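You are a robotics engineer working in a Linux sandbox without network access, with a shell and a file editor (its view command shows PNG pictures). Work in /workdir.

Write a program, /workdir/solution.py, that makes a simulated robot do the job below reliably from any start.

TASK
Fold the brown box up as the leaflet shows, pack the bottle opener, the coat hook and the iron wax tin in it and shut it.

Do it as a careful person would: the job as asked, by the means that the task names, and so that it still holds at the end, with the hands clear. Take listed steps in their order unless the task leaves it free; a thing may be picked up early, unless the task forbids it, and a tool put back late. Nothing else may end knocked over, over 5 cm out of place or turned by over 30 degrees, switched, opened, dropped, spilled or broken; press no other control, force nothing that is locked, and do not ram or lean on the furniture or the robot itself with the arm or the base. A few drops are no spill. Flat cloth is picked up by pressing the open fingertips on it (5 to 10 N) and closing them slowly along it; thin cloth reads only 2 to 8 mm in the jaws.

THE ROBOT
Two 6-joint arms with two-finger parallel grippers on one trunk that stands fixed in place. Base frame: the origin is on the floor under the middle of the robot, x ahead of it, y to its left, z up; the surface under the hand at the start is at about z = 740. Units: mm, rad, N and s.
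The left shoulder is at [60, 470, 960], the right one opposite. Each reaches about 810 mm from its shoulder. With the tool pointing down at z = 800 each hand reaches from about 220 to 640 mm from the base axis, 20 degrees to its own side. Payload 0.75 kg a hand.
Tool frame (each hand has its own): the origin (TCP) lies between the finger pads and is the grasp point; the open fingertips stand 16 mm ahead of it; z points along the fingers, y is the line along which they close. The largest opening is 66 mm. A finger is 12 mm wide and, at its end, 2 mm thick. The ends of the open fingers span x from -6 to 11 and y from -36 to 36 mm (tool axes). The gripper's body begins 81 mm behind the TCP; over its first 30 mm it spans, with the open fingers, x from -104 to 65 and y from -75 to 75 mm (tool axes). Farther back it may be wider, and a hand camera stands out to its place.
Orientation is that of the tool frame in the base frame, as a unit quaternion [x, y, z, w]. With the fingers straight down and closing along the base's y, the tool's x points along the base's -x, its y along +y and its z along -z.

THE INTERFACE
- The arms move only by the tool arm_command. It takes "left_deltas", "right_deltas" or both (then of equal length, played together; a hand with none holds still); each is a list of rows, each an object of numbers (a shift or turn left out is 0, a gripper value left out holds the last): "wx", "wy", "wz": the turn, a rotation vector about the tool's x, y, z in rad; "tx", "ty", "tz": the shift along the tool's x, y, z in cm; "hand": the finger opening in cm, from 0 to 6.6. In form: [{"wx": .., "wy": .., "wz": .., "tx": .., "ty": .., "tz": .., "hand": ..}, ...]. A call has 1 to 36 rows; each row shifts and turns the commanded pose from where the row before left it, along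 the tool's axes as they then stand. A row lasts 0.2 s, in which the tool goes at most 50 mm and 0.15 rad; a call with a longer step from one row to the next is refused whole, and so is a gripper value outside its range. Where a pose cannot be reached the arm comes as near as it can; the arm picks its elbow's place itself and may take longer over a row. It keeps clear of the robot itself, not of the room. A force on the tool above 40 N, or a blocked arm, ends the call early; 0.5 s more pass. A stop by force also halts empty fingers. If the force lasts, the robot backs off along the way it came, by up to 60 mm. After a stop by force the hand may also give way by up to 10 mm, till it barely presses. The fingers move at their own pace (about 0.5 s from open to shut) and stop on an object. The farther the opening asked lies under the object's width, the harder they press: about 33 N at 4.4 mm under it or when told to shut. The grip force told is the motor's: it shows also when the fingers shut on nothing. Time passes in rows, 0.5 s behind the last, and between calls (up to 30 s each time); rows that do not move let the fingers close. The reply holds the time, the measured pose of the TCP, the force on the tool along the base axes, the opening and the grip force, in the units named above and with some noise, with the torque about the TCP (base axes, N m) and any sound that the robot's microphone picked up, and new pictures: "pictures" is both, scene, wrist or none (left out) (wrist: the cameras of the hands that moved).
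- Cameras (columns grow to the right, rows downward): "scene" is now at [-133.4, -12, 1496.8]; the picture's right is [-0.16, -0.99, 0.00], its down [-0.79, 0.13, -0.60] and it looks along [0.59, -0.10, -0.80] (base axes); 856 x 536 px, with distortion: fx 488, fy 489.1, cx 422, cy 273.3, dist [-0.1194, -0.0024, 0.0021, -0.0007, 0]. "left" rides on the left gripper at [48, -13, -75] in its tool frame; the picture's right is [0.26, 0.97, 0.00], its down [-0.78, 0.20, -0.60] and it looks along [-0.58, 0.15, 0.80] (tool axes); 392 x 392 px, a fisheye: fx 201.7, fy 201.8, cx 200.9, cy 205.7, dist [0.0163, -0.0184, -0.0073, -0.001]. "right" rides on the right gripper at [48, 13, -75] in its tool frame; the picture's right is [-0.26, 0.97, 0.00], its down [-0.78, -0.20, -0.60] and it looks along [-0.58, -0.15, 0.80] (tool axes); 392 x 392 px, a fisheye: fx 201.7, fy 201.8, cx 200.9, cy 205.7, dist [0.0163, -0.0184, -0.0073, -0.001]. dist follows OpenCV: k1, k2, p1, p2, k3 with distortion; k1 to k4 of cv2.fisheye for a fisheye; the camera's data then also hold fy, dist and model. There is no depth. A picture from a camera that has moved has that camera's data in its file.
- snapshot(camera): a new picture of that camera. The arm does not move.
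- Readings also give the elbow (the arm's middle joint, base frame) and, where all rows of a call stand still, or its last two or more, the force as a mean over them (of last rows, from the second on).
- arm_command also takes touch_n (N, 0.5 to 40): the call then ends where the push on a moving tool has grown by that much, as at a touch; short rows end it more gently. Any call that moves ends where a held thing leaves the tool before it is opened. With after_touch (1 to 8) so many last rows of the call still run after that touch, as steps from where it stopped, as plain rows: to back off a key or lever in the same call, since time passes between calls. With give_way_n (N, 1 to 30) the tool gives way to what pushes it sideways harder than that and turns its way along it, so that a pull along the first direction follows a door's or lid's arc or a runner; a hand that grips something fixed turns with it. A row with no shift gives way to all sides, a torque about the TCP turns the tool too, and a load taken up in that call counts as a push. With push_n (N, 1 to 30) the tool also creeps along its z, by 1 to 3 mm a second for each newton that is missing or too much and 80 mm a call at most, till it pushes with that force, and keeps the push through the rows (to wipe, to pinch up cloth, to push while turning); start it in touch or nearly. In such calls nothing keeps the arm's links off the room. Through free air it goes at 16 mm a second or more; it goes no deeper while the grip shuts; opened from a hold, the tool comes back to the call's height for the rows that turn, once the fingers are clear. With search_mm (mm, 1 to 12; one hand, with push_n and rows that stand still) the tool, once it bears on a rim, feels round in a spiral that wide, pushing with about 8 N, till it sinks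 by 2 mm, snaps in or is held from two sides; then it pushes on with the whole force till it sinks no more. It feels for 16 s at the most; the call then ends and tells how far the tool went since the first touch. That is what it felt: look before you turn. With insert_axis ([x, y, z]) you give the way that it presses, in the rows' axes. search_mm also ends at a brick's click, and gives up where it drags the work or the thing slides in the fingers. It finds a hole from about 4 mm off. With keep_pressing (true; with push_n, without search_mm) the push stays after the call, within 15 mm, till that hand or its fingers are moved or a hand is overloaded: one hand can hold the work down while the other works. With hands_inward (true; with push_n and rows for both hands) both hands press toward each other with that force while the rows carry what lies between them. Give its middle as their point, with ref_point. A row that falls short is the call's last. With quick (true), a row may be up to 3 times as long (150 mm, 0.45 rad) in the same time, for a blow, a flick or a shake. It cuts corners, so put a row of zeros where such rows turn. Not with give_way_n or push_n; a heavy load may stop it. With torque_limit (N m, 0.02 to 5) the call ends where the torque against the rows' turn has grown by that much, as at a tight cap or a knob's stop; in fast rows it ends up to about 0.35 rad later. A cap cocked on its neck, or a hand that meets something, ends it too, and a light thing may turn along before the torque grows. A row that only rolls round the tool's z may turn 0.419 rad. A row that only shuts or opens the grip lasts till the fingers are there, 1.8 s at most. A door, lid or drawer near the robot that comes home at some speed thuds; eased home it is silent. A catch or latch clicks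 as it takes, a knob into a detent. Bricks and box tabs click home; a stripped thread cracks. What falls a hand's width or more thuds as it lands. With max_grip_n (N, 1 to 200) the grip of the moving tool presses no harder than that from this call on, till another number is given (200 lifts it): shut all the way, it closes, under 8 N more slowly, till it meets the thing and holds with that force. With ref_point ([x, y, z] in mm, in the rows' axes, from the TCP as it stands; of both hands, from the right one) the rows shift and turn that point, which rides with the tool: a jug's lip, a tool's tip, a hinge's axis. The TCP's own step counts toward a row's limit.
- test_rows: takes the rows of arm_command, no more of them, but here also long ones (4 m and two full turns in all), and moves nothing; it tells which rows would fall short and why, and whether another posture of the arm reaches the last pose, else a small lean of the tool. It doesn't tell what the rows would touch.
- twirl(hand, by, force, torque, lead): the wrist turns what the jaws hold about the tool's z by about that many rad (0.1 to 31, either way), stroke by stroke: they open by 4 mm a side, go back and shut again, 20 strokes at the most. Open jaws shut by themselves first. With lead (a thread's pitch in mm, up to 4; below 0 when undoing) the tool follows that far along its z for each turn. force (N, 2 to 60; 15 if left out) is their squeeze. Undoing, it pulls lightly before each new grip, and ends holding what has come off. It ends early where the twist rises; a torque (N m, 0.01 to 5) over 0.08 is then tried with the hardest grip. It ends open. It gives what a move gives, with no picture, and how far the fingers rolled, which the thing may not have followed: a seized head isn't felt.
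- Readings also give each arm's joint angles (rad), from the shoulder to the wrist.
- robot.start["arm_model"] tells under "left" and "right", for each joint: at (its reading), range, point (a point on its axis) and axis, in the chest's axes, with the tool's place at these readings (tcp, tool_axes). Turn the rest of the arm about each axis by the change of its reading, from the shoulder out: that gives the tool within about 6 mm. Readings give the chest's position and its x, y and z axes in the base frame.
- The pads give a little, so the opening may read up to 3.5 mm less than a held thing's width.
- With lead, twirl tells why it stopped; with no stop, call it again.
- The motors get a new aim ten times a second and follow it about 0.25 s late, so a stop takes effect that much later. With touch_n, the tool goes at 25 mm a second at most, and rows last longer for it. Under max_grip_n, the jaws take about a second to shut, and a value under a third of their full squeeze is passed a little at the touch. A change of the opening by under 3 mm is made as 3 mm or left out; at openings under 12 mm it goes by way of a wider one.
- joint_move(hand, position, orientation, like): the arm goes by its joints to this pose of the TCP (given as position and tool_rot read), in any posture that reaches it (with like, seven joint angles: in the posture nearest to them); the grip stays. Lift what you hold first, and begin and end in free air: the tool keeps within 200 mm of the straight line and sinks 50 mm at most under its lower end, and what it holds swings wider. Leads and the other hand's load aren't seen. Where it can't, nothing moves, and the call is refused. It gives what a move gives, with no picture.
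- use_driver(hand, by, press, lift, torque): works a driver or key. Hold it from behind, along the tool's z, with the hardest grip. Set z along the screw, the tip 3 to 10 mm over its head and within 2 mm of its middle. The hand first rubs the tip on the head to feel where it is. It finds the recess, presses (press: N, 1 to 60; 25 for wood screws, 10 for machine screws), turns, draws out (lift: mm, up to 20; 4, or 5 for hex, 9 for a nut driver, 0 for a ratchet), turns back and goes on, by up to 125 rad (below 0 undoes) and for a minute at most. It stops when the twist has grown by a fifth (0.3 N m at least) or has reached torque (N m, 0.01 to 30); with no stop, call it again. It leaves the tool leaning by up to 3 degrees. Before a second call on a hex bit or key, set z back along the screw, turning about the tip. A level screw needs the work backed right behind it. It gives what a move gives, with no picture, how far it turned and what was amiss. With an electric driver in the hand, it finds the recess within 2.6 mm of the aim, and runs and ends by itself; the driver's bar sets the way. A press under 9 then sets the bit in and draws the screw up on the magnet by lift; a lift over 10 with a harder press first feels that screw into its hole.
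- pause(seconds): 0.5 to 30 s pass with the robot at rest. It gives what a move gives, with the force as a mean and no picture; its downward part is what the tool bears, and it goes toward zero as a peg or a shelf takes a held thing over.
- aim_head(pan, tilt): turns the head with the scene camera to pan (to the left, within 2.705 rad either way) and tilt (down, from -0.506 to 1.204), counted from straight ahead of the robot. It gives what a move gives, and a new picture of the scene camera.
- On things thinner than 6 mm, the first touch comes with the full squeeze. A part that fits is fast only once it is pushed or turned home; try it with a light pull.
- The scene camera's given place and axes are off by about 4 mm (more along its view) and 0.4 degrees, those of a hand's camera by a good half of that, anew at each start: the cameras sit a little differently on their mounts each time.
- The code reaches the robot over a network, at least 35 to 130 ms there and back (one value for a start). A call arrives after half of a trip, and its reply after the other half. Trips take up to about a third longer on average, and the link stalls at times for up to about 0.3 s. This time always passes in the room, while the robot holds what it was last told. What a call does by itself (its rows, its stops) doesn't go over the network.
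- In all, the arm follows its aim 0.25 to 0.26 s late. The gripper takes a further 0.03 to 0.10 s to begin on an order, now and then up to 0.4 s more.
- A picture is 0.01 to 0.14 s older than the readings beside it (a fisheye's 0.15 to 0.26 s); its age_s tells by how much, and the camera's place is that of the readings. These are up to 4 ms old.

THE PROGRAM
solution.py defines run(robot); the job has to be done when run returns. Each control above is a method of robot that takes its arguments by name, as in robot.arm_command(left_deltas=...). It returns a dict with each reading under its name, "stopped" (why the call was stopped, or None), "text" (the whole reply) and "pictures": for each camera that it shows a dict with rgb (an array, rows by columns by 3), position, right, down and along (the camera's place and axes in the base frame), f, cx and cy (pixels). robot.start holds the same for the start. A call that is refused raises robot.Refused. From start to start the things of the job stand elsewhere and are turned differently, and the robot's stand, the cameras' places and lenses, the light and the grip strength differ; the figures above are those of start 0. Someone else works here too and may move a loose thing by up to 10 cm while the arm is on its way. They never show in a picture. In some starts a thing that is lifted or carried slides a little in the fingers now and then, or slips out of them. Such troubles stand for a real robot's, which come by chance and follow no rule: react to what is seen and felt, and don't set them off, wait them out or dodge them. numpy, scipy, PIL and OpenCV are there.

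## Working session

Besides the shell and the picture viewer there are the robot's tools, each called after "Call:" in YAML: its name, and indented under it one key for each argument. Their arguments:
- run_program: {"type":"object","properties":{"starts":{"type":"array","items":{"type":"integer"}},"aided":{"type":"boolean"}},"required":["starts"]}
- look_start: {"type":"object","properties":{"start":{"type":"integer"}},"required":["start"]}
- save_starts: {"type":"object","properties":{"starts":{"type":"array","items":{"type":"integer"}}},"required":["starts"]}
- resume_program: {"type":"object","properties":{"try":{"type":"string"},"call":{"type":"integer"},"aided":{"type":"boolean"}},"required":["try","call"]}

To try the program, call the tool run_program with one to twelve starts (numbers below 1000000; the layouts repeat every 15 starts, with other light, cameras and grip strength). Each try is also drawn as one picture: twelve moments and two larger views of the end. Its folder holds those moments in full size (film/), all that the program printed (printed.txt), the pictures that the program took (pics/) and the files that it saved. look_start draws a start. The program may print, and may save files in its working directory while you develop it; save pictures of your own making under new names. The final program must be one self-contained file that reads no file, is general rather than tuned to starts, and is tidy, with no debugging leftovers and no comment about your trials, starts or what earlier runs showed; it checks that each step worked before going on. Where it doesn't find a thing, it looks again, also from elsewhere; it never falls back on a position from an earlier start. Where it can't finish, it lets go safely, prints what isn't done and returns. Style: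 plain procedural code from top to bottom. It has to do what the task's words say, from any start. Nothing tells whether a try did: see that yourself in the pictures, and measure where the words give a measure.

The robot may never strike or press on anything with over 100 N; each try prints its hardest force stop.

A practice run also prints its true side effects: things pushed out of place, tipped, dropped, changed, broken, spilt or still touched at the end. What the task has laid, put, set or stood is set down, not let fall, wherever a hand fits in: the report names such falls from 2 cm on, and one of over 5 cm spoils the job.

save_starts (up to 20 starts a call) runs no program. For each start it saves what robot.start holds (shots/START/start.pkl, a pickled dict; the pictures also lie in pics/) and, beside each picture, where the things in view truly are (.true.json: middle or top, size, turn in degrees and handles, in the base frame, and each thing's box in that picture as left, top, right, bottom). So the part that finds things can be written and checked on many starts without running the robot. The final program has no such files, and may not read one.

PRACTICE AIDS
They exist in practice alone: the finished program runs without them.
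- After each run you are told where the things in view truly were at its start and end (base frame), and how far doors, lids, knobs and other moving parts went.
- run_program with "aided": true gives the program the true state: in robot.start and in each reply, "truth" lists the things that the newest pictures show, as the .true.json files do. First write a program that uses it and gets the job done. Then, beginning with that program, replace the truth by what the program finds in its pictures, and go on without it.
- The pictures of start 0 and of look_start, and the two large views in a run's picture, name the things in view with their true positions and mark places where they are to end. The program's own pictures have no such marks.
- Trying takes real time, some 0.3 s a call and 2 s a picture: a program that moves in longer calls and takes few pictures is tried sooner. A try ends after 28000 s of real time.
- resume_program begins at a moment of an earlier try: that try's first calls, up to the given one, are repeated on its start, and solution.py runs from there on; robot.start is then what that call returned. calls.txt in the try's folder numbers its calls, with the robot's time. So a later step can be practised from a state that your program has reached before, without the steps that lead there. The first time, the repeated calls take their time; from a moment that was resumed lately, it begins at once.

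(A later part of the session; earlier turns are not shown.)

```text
truly, parts that move: brown box left side turns from 90 (shut) to 0 (open) degrees: 0 at the start, 0 to 145.9 on the way, 88.6 at the end; brown box left front ear turns from 90 (shut) to 0 (open) degrees: -0 at the start, -22.3 to 146.9 on the way, 89.9 at the end; brown box left back ear turns from 90 (shut) to 0 (open) degrees: 0 at the start, -22.6 to 158.1 on the way, 83.3 at the end; brown box front wall turns from 90 (shut) to 0 (open) degrees: -0 at the start, -1.6 to 90.6 on the way, 89.5 at the end; brown box wall top turns from 90 (shut) to 0 (open) degrees: -0 at the start, -0.2 to 98.4 on the way, 80.6 at the end; brown box back wall turns from 90 (shut) to 0 (open) degrees: -0 at the start, -0.9 to 85.1 on the way, 33 at the end; brown box inner wall turns from 90 (shut) to 0 (open) degrees: 0 at the start, -1.1 to 109.9 on the way, 98.4 at the end; brown box right front ear turns from 90 (shut) to 0 (open) degrees: -0 at the start, -22.6 to 147.2 on the way, 89.6 at the end
Trouble in packing the things: the right hand cannot reach [395.  39. 921.]
Trouble in packing the things: the left arm was stopped on its way
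Trouble in packing the things: the left arm was stopped on its way
Trouble in packing the things: the left arm was stopped on its way
Trouble in packing the things: the left arm was stopped on its way
Trouble in packing the things: the left arm was stopped on its way
Not done: packing the things

start 2013: the program ran to its end; ended at 223 s after 167 calls; force stops 1, the hardest at 40 N; side effects: gift box is still touched; gift box left dust is still touched; picture: runs/087_start2013/film.png
truly, at the start (base frame, mm): brown box middle [419.0, 82.0, 741.0], turned -2.0 degrees; bottle opener middle [387.0, -159.0, 748.0], turned -87.0 degrees; brown box inside top [419.0, 84.0, 743.0], turned -2.0 degrees; coat hook middle [484.0, -299.0, 749.0], turned -64.0 degrees; iron wax tin middle [283.0, -265.0, 749.0], turned 41.0 degrees; brown box left side middle [303.0, 87.0, 741.0], turned to 0.0 degrees (shut 90.0, open 0.0); brown box left front ear middle [299.0, -15.0, 741.0], turned to -0.0 degrees (shut 90.0, open 0.0); brown box front wall middle [415.0, -19.0, 741.0], turned to -0.0 degrees (shut 90.0, open 0.0); brown box wall top middle [414.0, -47.0, 741.0], turned to -0.0 degrees (shut 90.0, open 0.0); brown box inner wall middle [413.0, -74.0, 741.0], turned to -0.0 degrees (shut 90.0, open 0.0); brown box left back ear middle [308.0, 188.0, 741.0], turned to 0.0 degrees (shut 90.0, open 0.0); brown box back wall middle [424.0, 183.0, 741.0], turned to -0.0 degrees (shut 90.0, open 0.0); brown box right side middle [535.0, 77.0, 741.0], turned to 0.0 degrees (shut 90.0, open 0.0); brown box right front ear middle [531.0, -25.0, 741.0], turned to -0.0 degrees (shut 90.0, open 0.0); brown box right back ear middle [540.0, 178.0,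 741.0], turned to 0.0 degrees (shut 90.0, open 0.0); brown box left lid wing middle [322.0, 287.0, 741.0], turned to 0.0 degrees (shut 90.0, open 0.0)
truly, at the end (base frame, mm): brown box middle [352.0, 465.0, 1056.0], turned 77.0 degrees; bottle opener middle [387.0, -159.0, 748.0], turned -87.0 degrees; brown box inside top [350.0, 464.0, 1056.0], turned 77.0 degrees; coat hook middle [484.0, -299.0, 749.0], turned -64.0 degrees; iron wax tin middle [283.0, -265.0, 749.0], turned 41.0 degrees; brown box left side middle [342.0, 413.0, 957.0], turned to 36.6 degrees (shut 90.0, open 0.0); brown box left back ear middle [242.0, 425.0, 960.0], turned to 0.1 degrees (shut 90.0, open 0.0); brown box left front ear middle [444.0, 400.0, 953.0], turned to 0.0 degrees (shut 90.0, open 0.0); brown box back wall middle [253.0, 482.0, 1058.0], turned to -10.6 degrees (shut 90.0, open 0.0); brown box front wall middle [453.0, 452.0, 1052.0], turned to 0.3 degrees (shut 90.0, open 0.0); brown box wall top middle [480.0, 449.0, 1051.0], turned to -0.2 degrees (shut 90.0, open 0.0); brown box inner wall middle [507.0, 445.0, 1050.0], turned to 0.2 degrees (shut 90.0, open 0.0); brown box right side middle [361.0, 505.0, 1164.0], turned to 0.2 degrees (shut 90.0, open 0.0); brown box left lid wing middle [158.0, 491.0, 949.0], turned to 0.1 degrees (shut 90.0, open 0.0); brown box lid middle [169.0, 527.0, 1048.0], turned to -15.9 degrees (shut 90.0, open 0.0); brown box right back ear middle [261.0, 517.0, 1168.0], turned to 0.2 degrees (shut 90.0, open 0.0)
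truly, parts that move: brown box left side turns from 90 (shut) to 0 (open) degrees: 0 at the start, 0 to 71.3 on the way, 36.6 at the end; brown box left front ear turns from 90 (shut) to 0 (open) degrees: -0 at the start, -0 to 0.1 on the way, 0 at the end; brown box front wall turns from 90 (shut) to 0 (open) degrees: -0 at the start, -0 to 0.3 on the way, 0.3 at the end; brown box wall top turns from 90 (shut) to 0 (open) degrees: -0 at the start, -0.2 to -0 on the way, -0.2 at the end; brown box inner wall turns from 90 (shut) to 0 (open) degrees: -0 at the start, -0 to 0.2 on the way, 0.2 at the end; brown box left back ear turns from 90 (shut) to 0 (open) degrees: 0 at the start, 0 to 0.1 on the way, 0.1 at the end; brown box back wall turns from 90 (shut) to 0 (open) degrees: -0 at the start, -10.6 to 0.3 on the way, -10.6 at the end; brown box right side turns from 90 (shut) to 0 (open) degrees: 0 at the start, 0 to 0.2 on the way, 0.2 at the end
Trouble in folding the sides: the left arm was stopped on its way
Trouble in folding the sides: the box is not to be seen
Trouble in folding the sides: the box is not to be seen
Trouble in folding the sides: the box is not to be seen
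Trouble in folding the sides: the box is not to be seen
Trouble in folding the sides: the box is not to be seen
Not done: folding the sides

start 2014: the program ran to its end; ended at 1338 s after 744 calls; force stops 0; side effects: none; picture: runs/087_start2014/film.png
truly, at the start (base frame, mm): brown box middle [441.0, 74.0, 741.0], turned 15.0 degrees; bottle opener middle [479.0, -175.0, 748.0], turned 7.0 degrees; brown box inside top [441.0, 76.0, 743.0], turned 15.0 degrees; coat hook middle [613.0, -243.0, 749.0], turned 113.0 degrees; iron wax tin middle [413.0, -295.0, 749.0], turned 102.0 degrees; brown box left side middle [329.0, 44.0, 741.0], turned to 0.0 degrees (shut 90.0, open 0.0); brown box left back ear middle [303.0, 142.0, 741.0], turned to 0.0 degrees (shut 90.0, open 0.0); brown box back wall middle [415.0, 172.0, 741.0], turned to -0.0 degrees (shut 90.0, open 0.0); brown box left front ear middle [356.0, -55.0, 741.0], turned to -0.0 degrees (shut 90.0, open 0.0); brown box front wall middle [467.0, -24.0, 741.0], turned to -0.0 degrees (shut 90.0, open 0.0); brown box left lid wing middle [288.0, 241.0, 741.0], turned to 0.0 degrees (shut 90.0, open 0.0); brown box wall top middle [475.0, -51.0, 741.0], turned to -0.0 degrees (shut 90.0, open 0.0); brown box lid middle [391.0, 265.0, 741.0], turned to 0.0 degrees (shut 90.0, open 0.0); brown box inner wall middle [482.0, -77.0, 741.0], turned to -0.0 degrees (shut 90.0, open 0.0); brown box right side middle [554.0, 104.0, 741.0], turned to 0.0 degrees (shut 90.0, open 0.0); brown box right back ear middle [528.0, 201.0, 741.0], turned to 0.0 degrees (shut 90.0, open 0.0)
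truly, at the end (base frame, mm): brown box middle [343.0, 39.0, 741.0], turned 0.0 degrees; bottle opener middle [293.0, 41.0, 751.0], turned 90.0 degrees; brown box inside top [343.0, 41.0, 743.0], turned 0.0 degrees; iron wax tin middle [343.0, 23.0, 752.0], turned -168.0 degrees; brown box back wall middle [343.0, 117.0, 766.0], turned to 87.8 degrees (shut 90.0, open 0.0); brown box left back ear middle [279.0, 111.0, 766.0], turned to 91.5 degrees (shut 90.0, open 0.0); brown box right back ear middle [407.0, 112.0, 766.0], turned to 91.5 degrees (shut 90.0, open 0.0); brown box lid middle [343.0, 46.0, 788.0], turned to 94.0 degrees (shut 90.0, open 0.0); brown box wall top middle [343.0, -35.0, 791.0], turned to 83.1 degrees (shut 90.0, open 0.0); brown box left lid wing middle [256.0, 43.0, 769.0], turned to 90.0 degrees (shut 90.0, open 0.0); brown box front wall middle [343.0, -38.0, 766.0], turned to 89.5 degrees (shut 90.0, open 0.0); brown box right lid wing middle [430.0, 43.0, 769.0], turned to 90.6 degrees (shut 90.0, open 0.0); brown box left side middle [251.0, 39.0, 766.0], turned to 89.7 degrees (shut 90.0, open 0.0); brown box inner wall middle [343.0, -31.0, 767.0], turned to 96.0 degrees (shut 90.0, open 0.0); scrap tray middle [477.0, -730.0, 752.0], turned -90.0 degrees; brown box right side middle [434.0, 39.0, 766.0], turned to 89.7 degrees (shut 90.0, open 0.0)
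truly, parts that move: brown box left side turns from 90 (shut) to 0 (open) degrees: 0 at the start, 0 to 146.6 on the way, 89.7 at the end; brown box left back ear turns from 90 (shut) to 0 (open) degrees: 0 at the start, -27.9 to 157.9 on the way, 91.5 at the end; brown box back wall turns from 90 (shut) to 0 (open) degrees: -0 at the start, -1 to 90.7 on the way, 87.8 at the end; brown box left front ear turns from 90 (shut) to 0 (open) degrees: -0 at the start, -27.9 to 147.7 on the way, 89.6 at the end; brown box front wall turns from 90 (shut) to 0 (open) degrees: -0 at the start, -0.6 to 90.6 on the way, 89.5 at the end; brown box left lid wing turns from 90 (shut) to 0 (open) degrees: 0 at the start, 0 to 155.8 on the way, 90 at the end; brown box wall top turns from 90 (shut) to 0 (open) degrees: -0 at the start, -0.2 to 98.4 on the way, 83.1 at the end; brown box lid turns from 90 (shut) to 0 (open) degrees: 0 at the start, -0.8 to 94 on the way, 94 at the end
Trouble in packing the things: there is no spot to which the coat hook can be moved
The box is folded, packed and shut.

start 2016: the program ran to its end; ended at 1186 s after 644 calls; force stops 1, the hardest at 40 N; side effects: none; picture: runs/087_start2016/film.png
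truly, at the start (base frame, mm): brown box middle [399.0, 69.0, 741.0], turned 5.0 degrees; bottle opener middle [433.0, -167.0, 748.0], turned 175.0 degrees; brown box inside top [398.0, 71.0, 743.0], turned 5.0 degrees; coat hook middle [636.0, -250.0, 749.0], turned 56.0 degrees; iron wax tin middle [413.0, -251.0, 749.0], turned -52.0 degrees; brown box left side middle [283.0, 59.0, 741.0], turned to 0.0 degrees (shut 90.0, open 0.0); brown box inner wall middle [412.0, -87.0, 741.0], turned to -0.0 degrees (shut 90.0, open 0.0); brown box front wall middle [407.0, -32.0, 741.0], turned to -0.0 degrees (shut 90.0, open 0.0); brown box left front ear middle [292.0, -43.0, 741.0], turned to -0.0 degrees (shut 90.0, open 0.0); brown box wall top middle [410.0, -60.0, 741.0], turned to -0.0 degrees (shut 90.0, open 0.0); brown box back wall middle [390.0, 170.0, 741.0], turned to -0.0 degrees (shut 90.0, open 0.0); brown box left back ear middle [274.0, 160.0, 741.0], turned to 0.0 degrees (shut 90.0, open 0.0); brown box right side middle [514.0, 79.0, 741.0], turned to 0.0 degrees (shut 90.0, open 0.0); brown box right front ear middle [523.0, -23.0, 741.0], turned to -0.0 degrees (shut 90.0, open 0.0); brown box right back ear middle [505.0, 179.0, 741.0], turned to 0.0 degrees (shut 90.0, open 0.0); brown box lid middle [382.0, 266.0, 741.0], turned to 0.0 degrees (shut 90.0, open 0.0)
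truly, at the end (base frame, mm): brown box middle [355.0, 112.0, 741.0], turned -1.0 degrees; bottle opener middle [433.0, -167.0, 748.0], turned 175.0 degrees; brown box inside top [355.0, 114.0, 743.0], turned -1.0 degrees; coat hook middle [636.0, -250.0, 749.0], turned 56.0 degrees; iron wax tin middle [413.0, -251.0, 749.0], turned -52.0 degrees; brown box lid flap middle [359.0, 401.0, 742.0], turned to 0.0 degrees (shut 90.0, open 0.0); brown box lid middle [357.0, 310.0, 742.0], turned to -0.0 degrees (shut 90.0, open 0.0); brown box left lid wing middle [252.0, 314.0, 742.0], turned to 0.2 degrees (shut 90.0, open 0.0); brown box right lid wing middle [463.0, 312.0, 742.0], turned to 0.5 degrees (shut 90.0, open 0.0); brown box left back ear middle [291.0, 185.0, 767.0], turned to 92.5 degrees (shut 90.0, open 0.0); brown box back wall middle [356.0, 214.0, 742.0], turned to 0.0 degrees (shut 90.0, open 0.0); brown box right back ear middle [425.0, 183.0, 770.0], turned to 93.3 degrees (shut 90.0, open 0.0); brown box left side middle [263.0, 113.0, 766.0], turned to 87.7 degrees (shut 90.0, open 0.0); brown box right side middle [451.0, 111.0, 766.0], turned to 79.7 degrees (shut 90.0, open 0.0); brown box inner wall middle [354.0, 25.0, 799.0], turned to 49.9 degrees (shut 90.0, open 0.0); brown box left front ear middle [291.0, 38.0, 767.0], turned to 86.7 degrees (shut 90.0, open 0.0)
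truly, parts that move: brown box left side turns from 90 (shut) to 0 (open) degrees: 0 at the start, 0 to 146.7 on the way, 87.7 at the end; brown box inner wall turns from 90 (shut) to 0 (open) degrees: -0 at the start, -1 to 88.6 on the way, 49.9 at the end; brown box front wall turns from 90 (shut) to 0 (open) degrees: -0 at the start, -1.2 to 90.6 on the way, 50.4 at the end; brown box left front ear turns from 90 (shut) to 0 (open) degrees: -0 at the start, -27.9 to 147.4 on the way, 86.7 at the end; brown box wall top turns from 90 (shut) to 0 (open) degrees: -0 at the start, -0.2 to 98.4 on the way, 46 at the end; brown box back wall turns from 90 (shut) to 0 (open) degrees: -0 at the start, -1 to 2.6 on the way, 0 at the end; brown box left back ear turns from 90 (shut) to 0 (open) degrees: 0 at the start, -27.9 to 157.8 on the way, 92.5 at the end; brown box right side turns from 90 (shut) to 0 (open) degrees: 0 at the start, 0 to 145.4 on the way, 79.7 at the end
Trouble in folding the sides: the left arm was stopped on its way
Trouble in locking the front wall: the front wall does not stand
Trouble in locking the front wall: the right hand cannot reach [368.  19. 755.]
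Trouble in locking the front wall: the right hand cannot reach [370.  19. 755.]
Trouble in locking the front wall: the right hand cannot reach [369.  21. 755.]
Trouble in locking the front wall: the right hand cannot reach [370.  20. 755.]
Trouble in locking the front wall: the right hand cannot reach [369.  19. 755.]
Not done: locking the front wall

start 2019: the program ran to its end; ended at 1478 s after 814 calls; force stops 0; side effects: none; picture: runs/087_start2019/film.png
truly, at the start (base frame, mm): brown box middle [410.0, 57.0, 741.0], turned 7.0 degrees; bottle opener middle [505.0, -203.0, 748.0], turned -104.0 degrees; brown box inside top [410.0, 58.0, 743.0], turned 7.0 degrees; coat hook middle [374.0, -240.0, 749.0], turned 39.0 degrees; iron wax tin middle [659.0, -203.0, 749.0], turned 107.0 degrees; brown box left side middle [295.0, 43.0, 741.0], turned to 0.0 degrees (shut 90.0, open 0.0); brown box left back ear middle [283.0, 143.0, 741.0], turned to 0.0 degrees (shut 90.0, open 0.0); brown box back wall middle [398.0, 157.0, 741.0], turned to -0.0 degrees (shut 90.0, open 0.0); brown box left front ear middle [308.0, -59.0, 741.0], turned to -0.0 degrees (shut 90.0, open 0.0); brown box front wall middle [423.0, -44.0, 741.0], turned to -0.0 degrees (shut 90.0, open 0.0); brown box inner wall middle [429.0, -99.0, 741.0], turned to -0.0 degrees (shut 90.0, open 0.0); brown box wall top middle [426.0, -72.0, 741.0], turned to -0.0 degrees (shut 90.0, open 0.0); brown box right side middle [526.0, 71.0, 741.0], turned to 0.0 degrees (shut 90.0, open 0.0); brown box left lid wing middle [281.0, 243.0, 741.0], turned to 0.0 degrees (shut 90.0, open 0.0); brown box lid middle [387.0, 253.0, 741.0], turned to 0.0 degrees (shut 90.0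, open 0.0); brown box right back ear middle [513.0, 171.0, 741.0], turned to 0.0 degrees (shut 90.0, open 0.0)
truly, at the end (base frame, mm): brown box middle [335.0, 36.0, 741.0], turned -1.0 degrees; bottle opener middle [286.0, 41.0, 751.0], turned 89.0 degrees; brown box inside top [335.0, 38.0, 743.0], turned -1.0 degrees; coat hook middle [360.0, 41.0, 752.0], turned -91.0 degrees; brown box back wall middle [336.0, 114.0, 766.0], turned to 87.6 degrees (shut 90.0, open 0.0); brown box left back ear middle [272.0, 110.0, 766.0], turned to 90.2 degrees (shut 90.0, open 0.0); brown box right back ear middle [400.0, 108.0, 766.0], turned to 90.3 degrees (shut 90.0, open 0.0); brown box lid middle [335.0, 43.0, 789.0], turned to 93.6 degrees (shut 90.0, open 0.0); brown box wall top middle [334.0, -38.0, 791.0], turned to 81.5 degrees (shut 90.0, open 0.0); brown box left lid wing middle [248.0, 41.0, 770.0], turned to 90.4 degrees (shut 90.0, open 0.0); brown box front wall middle [334.0, -41.0, 766.0], turned to 89.5 degrees (shut 90.0, open 0.0); brown box right lid wing middle [422.0, 39.0, 770.0], turned to 91.9 degrees (shut 90.0, open 0.0); brown box left side middle [243.0, 37.0, 766.0], turned to 89.6 degrees (shut 90.0, open 0.0); brown box inner wall middle [334.0, -34.0, 767.0], turned to 97.6 degrees (shut 90.0, open 0.0); scrap tray middle [477.0, -730.0, 752.0], turned -90.0 degrees; brown box lid flap middle [334.0, -29.0, 767.0], turned to 86.2 degrees (shut 90.0, open 0.0)
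truly, parts that move: brown box left side turns from 90 (shut) to 0 (open) degrees: 0 at the start, 0 to 146.8 on the way, 89.6 at the end; brown box left back ear turns from 90 (shut) to 0 (open) degrees: 0 at the start, -27.9 to 158.6 on the way, 90.2 at the end; brown box back wall turns from 90 (shut) to 0 (open) degrees: -0 at the start, -0.7 to 90.6 on the way, 87.6 at the end; brown box left front ear turns from 90 (shut) to 0 (open) degrees: -0 at the start, -27.9 to 147.6 on the way, 89.6 at the end; brown box front wall turns from 90 (shut) to 0 (open) degrees: -0 at the start, -1.6 to 91 on the way, 89.5 at the end; brown box inner wall turns from 90 (shut) to 0 (open) degrees: -0 at the start, -4.4 to 108.8 on the way, 97.6 at the end; brown box wall top turns from 90 (shut) to 0 (open) degrees: -0 at the start, -7 to 98.2 on the way, 81.5 at the end; brown box right side turns from 90 (shut) to 0 (open) degrees: 0 at the start, 0 to 146 on the way, 89.6 at the end
Trouble in locking the front wall: the right hand cannot reach [331.  76. 755.]
The box is folded, packed and shut.

start 2020: the program ran to its end; ended at 1449 s after 766 calls; force stops 1, the hardest at 40 N; side effects: none; picture: runs/087_start2020/film.png
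truly, at the start (base frame, mm): brown box middle [406.0, 96.0, 741.0], turned 34.0 degrees; bottle opener middle [322.0, -144.0, 748.0], turned 157.0 degrees; brown box inside top [405.0, 97.0, 743.0], turned 34.0 degrees; coat hook middle [400.0, -255.0, 749.0], turned -89.0 degrees; iron wax tin middle [521.0, -321.0, 749.0], turned 31.0 degrees; brown box left side middle [310.0, 31.0, 741.0], turned to 0.0 degrees (shut 90.0, open 0.0); brown box left back ear middle [254.0, 115.0, 741.0], turned to 0.0 degrees (shut 90.0, open 0.0); brown box back wall middle [350.0, 180.0, 741.0], turned to -0.0 degrees (shut 90.0, open 0.0); brown box left front ear middle [367.0, -54.0, 741.0], turned to -0.0 degrees (shut 90.0, open 0.0); brown box front wall middle [462.0, 11.0, 741.0], turned to -0.0 degrees (shut 90.0, open 0.0); brown box wall top middle [478.0, -12.0, 741.0], turned to -0.0 degrees (shut 90.0, open 0.0); brown box right side middle [503.0, 160.0, 741.0], turned to 0.0 degrees (shut 90.0, open 0.0); brown box left lid wing middle [207.0, 204.0, 741.0], turned to 0.0 degrees (shut 90.0, open 0.0); brown box inner wall middle [493.0, -35.0, 741.0], turned to -0.0 degrees (shut 90.0, open 0.0); brown box lid middle [297.0, 260.0, 741.0], turned to -0.0 degrees (shut 90.0, open 0.0); brown box right back ear middle [447.0, 244.0, 741.0], turned to 0.0 degrees (shut 90.0, open 0.0)
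truly, at the end (base frame, mm): brown box middle [343.0, 38.0, 741.0], turned 0.0 degrees; bottle opener middle [297.0, 44.0, 751.0], turned 90.0 degrees; brown box inside top [343.0, 40.0, 743.0], turned 0.0 degrees; coat hook middle [369.0, 42.0, 752.0], turned -90.0 degrees; brown box back wall middle [344.0, 116.0, 766.0], turned to 87.7 degrees (shut 90.0, open 0.0); brown box left back ear middle [280.0, 111.0, 766.0], turned to 91.0 degrees (shut 90.0, open 0.0); brown box right back ear middle [408.0, 111.0, 766.0], turned to 91.0 degrees (shut 90.0, open 0.0); scrap tray middle [427.0, -680.0, 752.0], turned -90.0 degrees; brown box lid middle [343.0, 45.0, 788.0], turned to 94.1 degrees (shut 90.0, open 0.0); brown box wall top middle [343.0, -35.0, 790.0], turned to 94.3 degrees (shut 90.0, open 0.0); brown box front wall middle [343.0, -39.0, 766.0], turned to 89.4 degrees (shut 90.0, open 0.0); brown box left lid wing middle [257.0, 43.0, 769.0], turned to 90.6 degrees (shut 90.0, open 0.0); brown box inner wall middle [343.0, -32.0, 766.0], turned to 84.9 degrees (shut 90.0, open 0.0); brown box right lid wing middle [430.0, 42.0, 769.0], turned to 91.0 degrees (shut 90.0, open 0.0); brown box left side middle [252.0, 38.0, 766.0], turned to 89.7 degrees (shut 90.0, open 0.0); brown box lid flap middle [343.0, -27.0, 766.0], turned to 85.7 degrees (shut 90.0, open 0.0)
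truly, parts that move: brown box left side turns from 90 (shut) to 0 (open) degrees: 0 at the start, 0 to 148.4 on the way, 89.7 at the end; brown box left back ear turns from 90 (shut) to 0 (open) degrees: 0 at the start, -34.8 to 157.5 on the way, 91 at the end; brown box back wall turns from 90 (shut) to 0 (open) degrees: -0 at the start, -3.5 to 90.6 on the way, 87.7 at the end; brown box left front ear turns from 90 (shut) to 0 (open) degrees: -0 at the start, -34.9 to 147.1 on the way, 89.6 at the end; brown box front wall turns from 90 (shut) to 0 (open) degrees: -0 at the start, -0.2 to 90.6 on the way, 89.4 at the end; brown box wall top turns from 90 (shut) to 0 (open) degrees: -0 at the start, -0.2 to 98.3 on the way, 94.3 at the end; brown box right side turns from 90 (shut) to 0 (open) degrees: 0 at the start, 0 to 145.9 on the way, 89.7 at the end; brown box left lid wing turns from 90 (shut) to 0 (open) degrees: 0 at the start, 0 to 157.9 on the way, 90.6 at the end
Trouble in tilting the lid: the near wing is not between the fingers
The box is folded, packed and shut.

start 2023: the program ran to its end; ended at 1527 s after 813 calls; force stops 5, the hardest at 40 N; side effects: none; picture: runs/087_start2023/film.png
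truly, at the start (base frame, mm): brown box middle [413.0, 79.0, 741.0], turned 10.0 degrees; bottle opener middle [403.0, -243.0, 748.0], turned 6.0 degrees; brown box inside top [413.0, 81.0, 743.0], turned 10.0 degrees; coat hook middle [646.0, -157.0, 749.0], turned 73.0 degrees; iron wax tin middle [570.0, -294.0, 749.0], turned -35.0 degrees; brown box left side middle [299.0, 59.0, 741.0], turned to 0.0 degrees (shut 90.0, open 0.0); brown box left back ear middle [281.0, 158.0, 741.0], turned to 0.0 degrees (shut 90.0, open 0.0); brown box left front ear middle [317.0, -42.0, 741.0], turned to -0.0 degrees (shut 90.0, open 0.0); brown box back wall middle [395.0, 179.0, 741.0], turned to -0.0 degrees (shut 90.0, open 0.0); brown box front wall middle [431.0, -20.0, 741.0], turned to -0.0 degrees (shut 90.0, open 0.0); brown box left lid wing middle [274.0, 258.0, 741.0], turned to 0.0 degrees (shut 90.0, open 0.0); brown box wall top middle [436.0, -48.0, 741.0], turned to -0.0 degrees (shut 90.0, open 0.0); brown box inner wall middle [441.0, -75.0, 741.0], turned to -0.0 degrees (shut 90.0, open 0.0); brown box lid middle [378.0, 273.0, 741.0], turned to 0.0 degrees (shut 90.0, open 0.0); brown box right side middle [528.0, 100.0, 741.0], turned to 0.0 degrees (shut 90.0, open 0.0); brown box right back ear middle [510.0, 199.0, 741.0], turned to 0.0 degrees (shut 90.0, open 0.0)
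truly, at the end (base frame, mm): brown box middle [358.0, -9.0, 741.0], turned -2.0 degrees; bottle opener middle [309.0, -3.0, 751.0], turned 87.0 degrees; brown box inside top [358.0, -7.0, 743.0], turned -2.0 degrees; coat hook middle [387.0, -5.0, 752.0], turned -93.0 degrees; iron wax tin middle [358.0, -25.0, 752.0], turned 54.0 degrees; brown box lid flap middle [367.0, 251.0, 824.0], turned to 58.3 degrees (shut 90.0, open 0.0); brown box left lid wing middle [278.0, 181.0, 795.0], turned to 89.8 degrees (shut 90.0, open 0.0); brown box lid middle [365.0, 182.0, 776.0], turned to 14.7 degrees (shut 90.0, open 0.0); brown box right lid wing middle [451.0, 175.0, 795.0], turned to 91.8 degrees (shut 90.0, open 0.0); brown box wall top middle [355.0, -82.0, 791.0], turned to 81.6 degrees (shut 90.0, open 0.0); brown box front wall middle [355.0, -85.0, 766.0], turned to 89.5 degrees (shut 90.0, open 0.0); brown box inner wall middle [355.0, -78.0, 767.0], turned to 97.5 degrees (shut 90.0, open 0.0); brown box back wall middle [361.0, 92.0, 745.0], turned to 8.2 degrees (shut 90.0, open 0.0); brown box left back ear middle [296.0, 66.0, 766.0], turned to 92.7 degrees (shut 90.0, open 0.0); brown box right back ear middle [425.0, 61.0, 767.0], turned to 92.4 degrees (shut 90.0, open 0.0); scrap tray middle [477.0, -730.0, 752.0], turned -90.0 degrees
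truly, parts that move: brown box left side turns from 90 (shut) to 0 (open) degrees: 0 at the start, 0 to 147.7 on the way, 89.3 at the end; brown box left back ear turns from 90 (shut) to 0 (open) degrees: 0 at the start, -31.8 to 158 on the way, 92.7 at the end; brown box left front ear turns from 90 (shut) to 0 (open) degrees: -0 at the start, -31.9 to 147.7 on the way, 89.6 at the end; brown box back wall turns from 90 (shut) to 0 (open) degrees: -0 at the start, -0.3 to 84.3 on the way, 8.2 at the end; brown box front wall turns from 90 (shut) to 0 (open) degrees: -0 at the start, -2.8 to 90.6 on the way, 89.5 at the end; brown box left lid wing turns from 90 (shut) to 0 (open) degrees: 0 at the start, 0 to 156.8 on the way, 89.8 at the end; brown box wall top turns from 90 (shut) to 0 (open) degrees: -0 at the start, -0.2 to 98.3 on the way, 81.6 at the end; brown box inner wall turns from 90 (shut) to 0 (open) degrees: -0 at the start, -1 to 109 on the way, 97.5 at the end
Trouble in shutting the lid: the left arm was stopped on its way
Trouble in shutting the lid: the left arm was stopped on its way
Trouble in shutting the lid: the left arm was stopped on its way
Trouble in shutting the lid: the left arm was stopped on its way
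Trouble in shutting the lid: the left arm was stopped on its way
Trouble in shutting the lid: the left arm was stopped on its way
Not done: shutting the lid

start 2024: the program ran to its end; ended at 1800 s after 1026 calls; force stops 0; side effects: none; picture: runs/087_start2024/film.png
truly, at the start (base frame, mm): brown box middle [431.0, 166.0, 741.0], turned 5.0 degrees; bottle opener middle [318.0, -108.0, 748.0], turned -123.0 degrees; brown box inside top [431.0, 168.0, 743.0], turned 5.0 degrees; coat hook middle [366.0, -299.0, 749.0], turned 46.0 degrees; iron wax tin middle [504.0, -215.0, 749.0], turned 140.0 degrees; brown box left side middle [315.0, 157.0, 741.0], turned to 0.0 degrees (shut 90.0, open 0.0); brown box back wall middle [423.0, 267.0, 741.0], turned to -0.0 degrees (shut 90.0, open 0.0); brown box left back ear middle [307.0, 257.0, 741.0], turned to 0.0 degrees (shut 90.0, open 0.0); brown box front wall middle [439.0, 65.0, 741.0], turned to -0.0 degrees (shut 90.0, open 0.0); brown box left front ear middle [323.0, 55.0, 741.0], turned to -0.0 degrees (shut 90.0, open 0.0); brown box wall top middle [441.0, 37.0, 741.0], turned to -0.0 degrees (shut 90.0, open 0.0); brown box right side middle [546.0, 175.0, 741.0], turned to 0.0 degrees (shut 90.0, open 0.0); brown box inner wall middle [443.0, 10.0, 741.0], turned to 0.0 degrees (shut 90.0, open 0.0); brown box right back ear middle [538.0, 276.0, 741.0], turned to 0.0 degrees (shut 90.0, open 0.0); brown box lid middle [415.0, 363.0, 741.0], turned to 0.0 degrees (shut 90.0, open 0.0); brown box left lid wing middle [309.0, 357.0, 741.0], turned to 0.0 degrees (shut 90.0, open 0.0)
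truly, at the end (base frame, mm): brown box middle [342.0, 40.0, 741.0], turned 0.0 degrees; bottle opener middle [294.0, 44.0, 751.0], turned 91.0 degrees; brown box inside top [342.0, 42.0, 743.0], turned 0.0 degrees; coat hook middle [369.0, 42.0, 752.0], turned -89.0 degrees; iron wax tin middle [341.0, 26.0, 752.0], turned -129.0 degrees; brown box back wall middle [342.0, 118.0, 766.0], turned to 87.7 degrees (shut 90.0, open 0.0); brown box left back ear middle [278.0, 113.0, 766.0], turned to 90.7 degrees (shut 90.0, open 0.0); brown box right back ear middle [406.0, 113.0, 766.0], turned to 90.8 degrees (shut 90.0, open 0.0); scrap tray middle [427.0, -680.0, 752.0], turned -90.0 degrees; brown box lid middle [342.0, 47.0, 789.0], turned to 93.9 degrees (shut 90.0, open 0.0); brown box wall top middle [343.0, -33.0, 791.0], turned to 81.8 degrees (shut 90.0, open 0.0); brown box left lid wing middle [256.0, 44.0, 770.0], turned to 90.6 degrees (shut 90.0, open 0.0); brown box front wall middle [343.0, -37.0, 766.0], turned to 89.5 degrees (shut 90.0, open 0.0); brown box right lid wing middle [429.0, 45.0, 770.0], turned to 90.4 degrees (shut 90.0, open 0.0); brown box left side middle [251.0, 40.0, 766.0], turned to 89.7 degrees (shut 90.0, open 0.0); brown box inner wall middle [343.0, -30.0, 767.0], turned to 97.3 degrees (shut 90.0, open 0.0)
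truly, parts that move: brown box left side turns from 90 (shut) to 0 (open) degrees: 0 at the start, 0 to 148.1 on the way, 89.7 at the end; brown box back wall turns from 90 (shut) to 0 (open) degrees: -0 at the start, -0.8 to 90.6 on the way, 87.7 at the end; brown box left back ear turns from 90 (shut) to 0 (open) degrees: 0 at the start, -27.8 to 157.4 on the way, 90.7 at the end; brown box front wall turns from 90 (shut) to 0 (open) degrees: -0 at the start, -5.3 to 90.6 on the way, 89.5 at the end; brown box left front ear turns from 90 (shut) to 0 (open) degrees: -0 at the start, -27.8 to 147.9 on the way, 89.6 at the end; brown box wall top turns from 90 (shut) to 0 (open) degrees: -0 at the start, -0.2 to 98.4 on the way, 81.8 at the end; brown box right side turns from 90 (shut) to 0 (open) degrees: 0 at the start, 0 to 145.4 on the way, 89.8 at the end; brown box inner wall turns from 90 (shut) to 0 (open) degrees: 0 at the start, -0.9 to 107 on the way, 97.3 at the end
Trouble in folding the ears: the far front ear is not between the fingers
Trouble in folding the wings: the near wing panel does not stay folded
The box is folded, packed and shut.
```

```bash
cd /workdir && ls && wc -l src/*.py && cat dev/mk.sh && cat dev/final.py && ls runs | tail -20
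```

```text
__pycache__
dev
pics
runs
shots
solution.py
src
src_070
src_076
src_077
src_078
src_083
src_086
src_ctx8
start0
   77 src/a_head.py
  257 src/b_arm.py
   93 src/c_box.py
  227 src/d_see.py
  135 src/e_prep.py
  232 src/f_fold.py
  110 src/g_shut.py
  257 src/h_pack.py
   45 src/i_run.py
 1433 total
cd /workdir && cat src/[a-y]_*.py dev/harness.py ${1:-dev/x.py} > solution.py && python3 -m py_compile solution.py
"""Build the final solution.py from src/ without the dev lines."""
import glob, re, sys
text = ''.join(open(p).read() for p in sorted(glob.glob('/workdir/src/[a-y]_*.py')))
lines = [l for l in text.split('\n') if not re.match(r"\s*(DEV\.|dev\(|keep\(|mark\(|print\('CURL'|print\('   tips')", l)]
text = '\n'.join(lines).rstrip() + '\n'
text = re.sub(r'\n+(# -{20,} )', r'\n\n\n\1', text)
assert 'DEV' not in text and 'truth' not in text
compile(text, 'solution.py', 'exec')
open(sys.argv[1] if len(sys.argv) > 1 else '/workdir/solution.py', 'w').write(text)
print(len(text.split('\n')), 'lines; longest', max(map(len, text.split('\n'))))
084_start1046
085_start1046
086_start1017
086_start1046
086_start2000
086_start2001
086_start2002
086_start2003
086_start2004
086_start2007
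087_start2010
087_start2011
087_start2012
087_start2013
087_start2014
087_start2016
087_start2019
087_start2020
087_start2023
087_start2024
```

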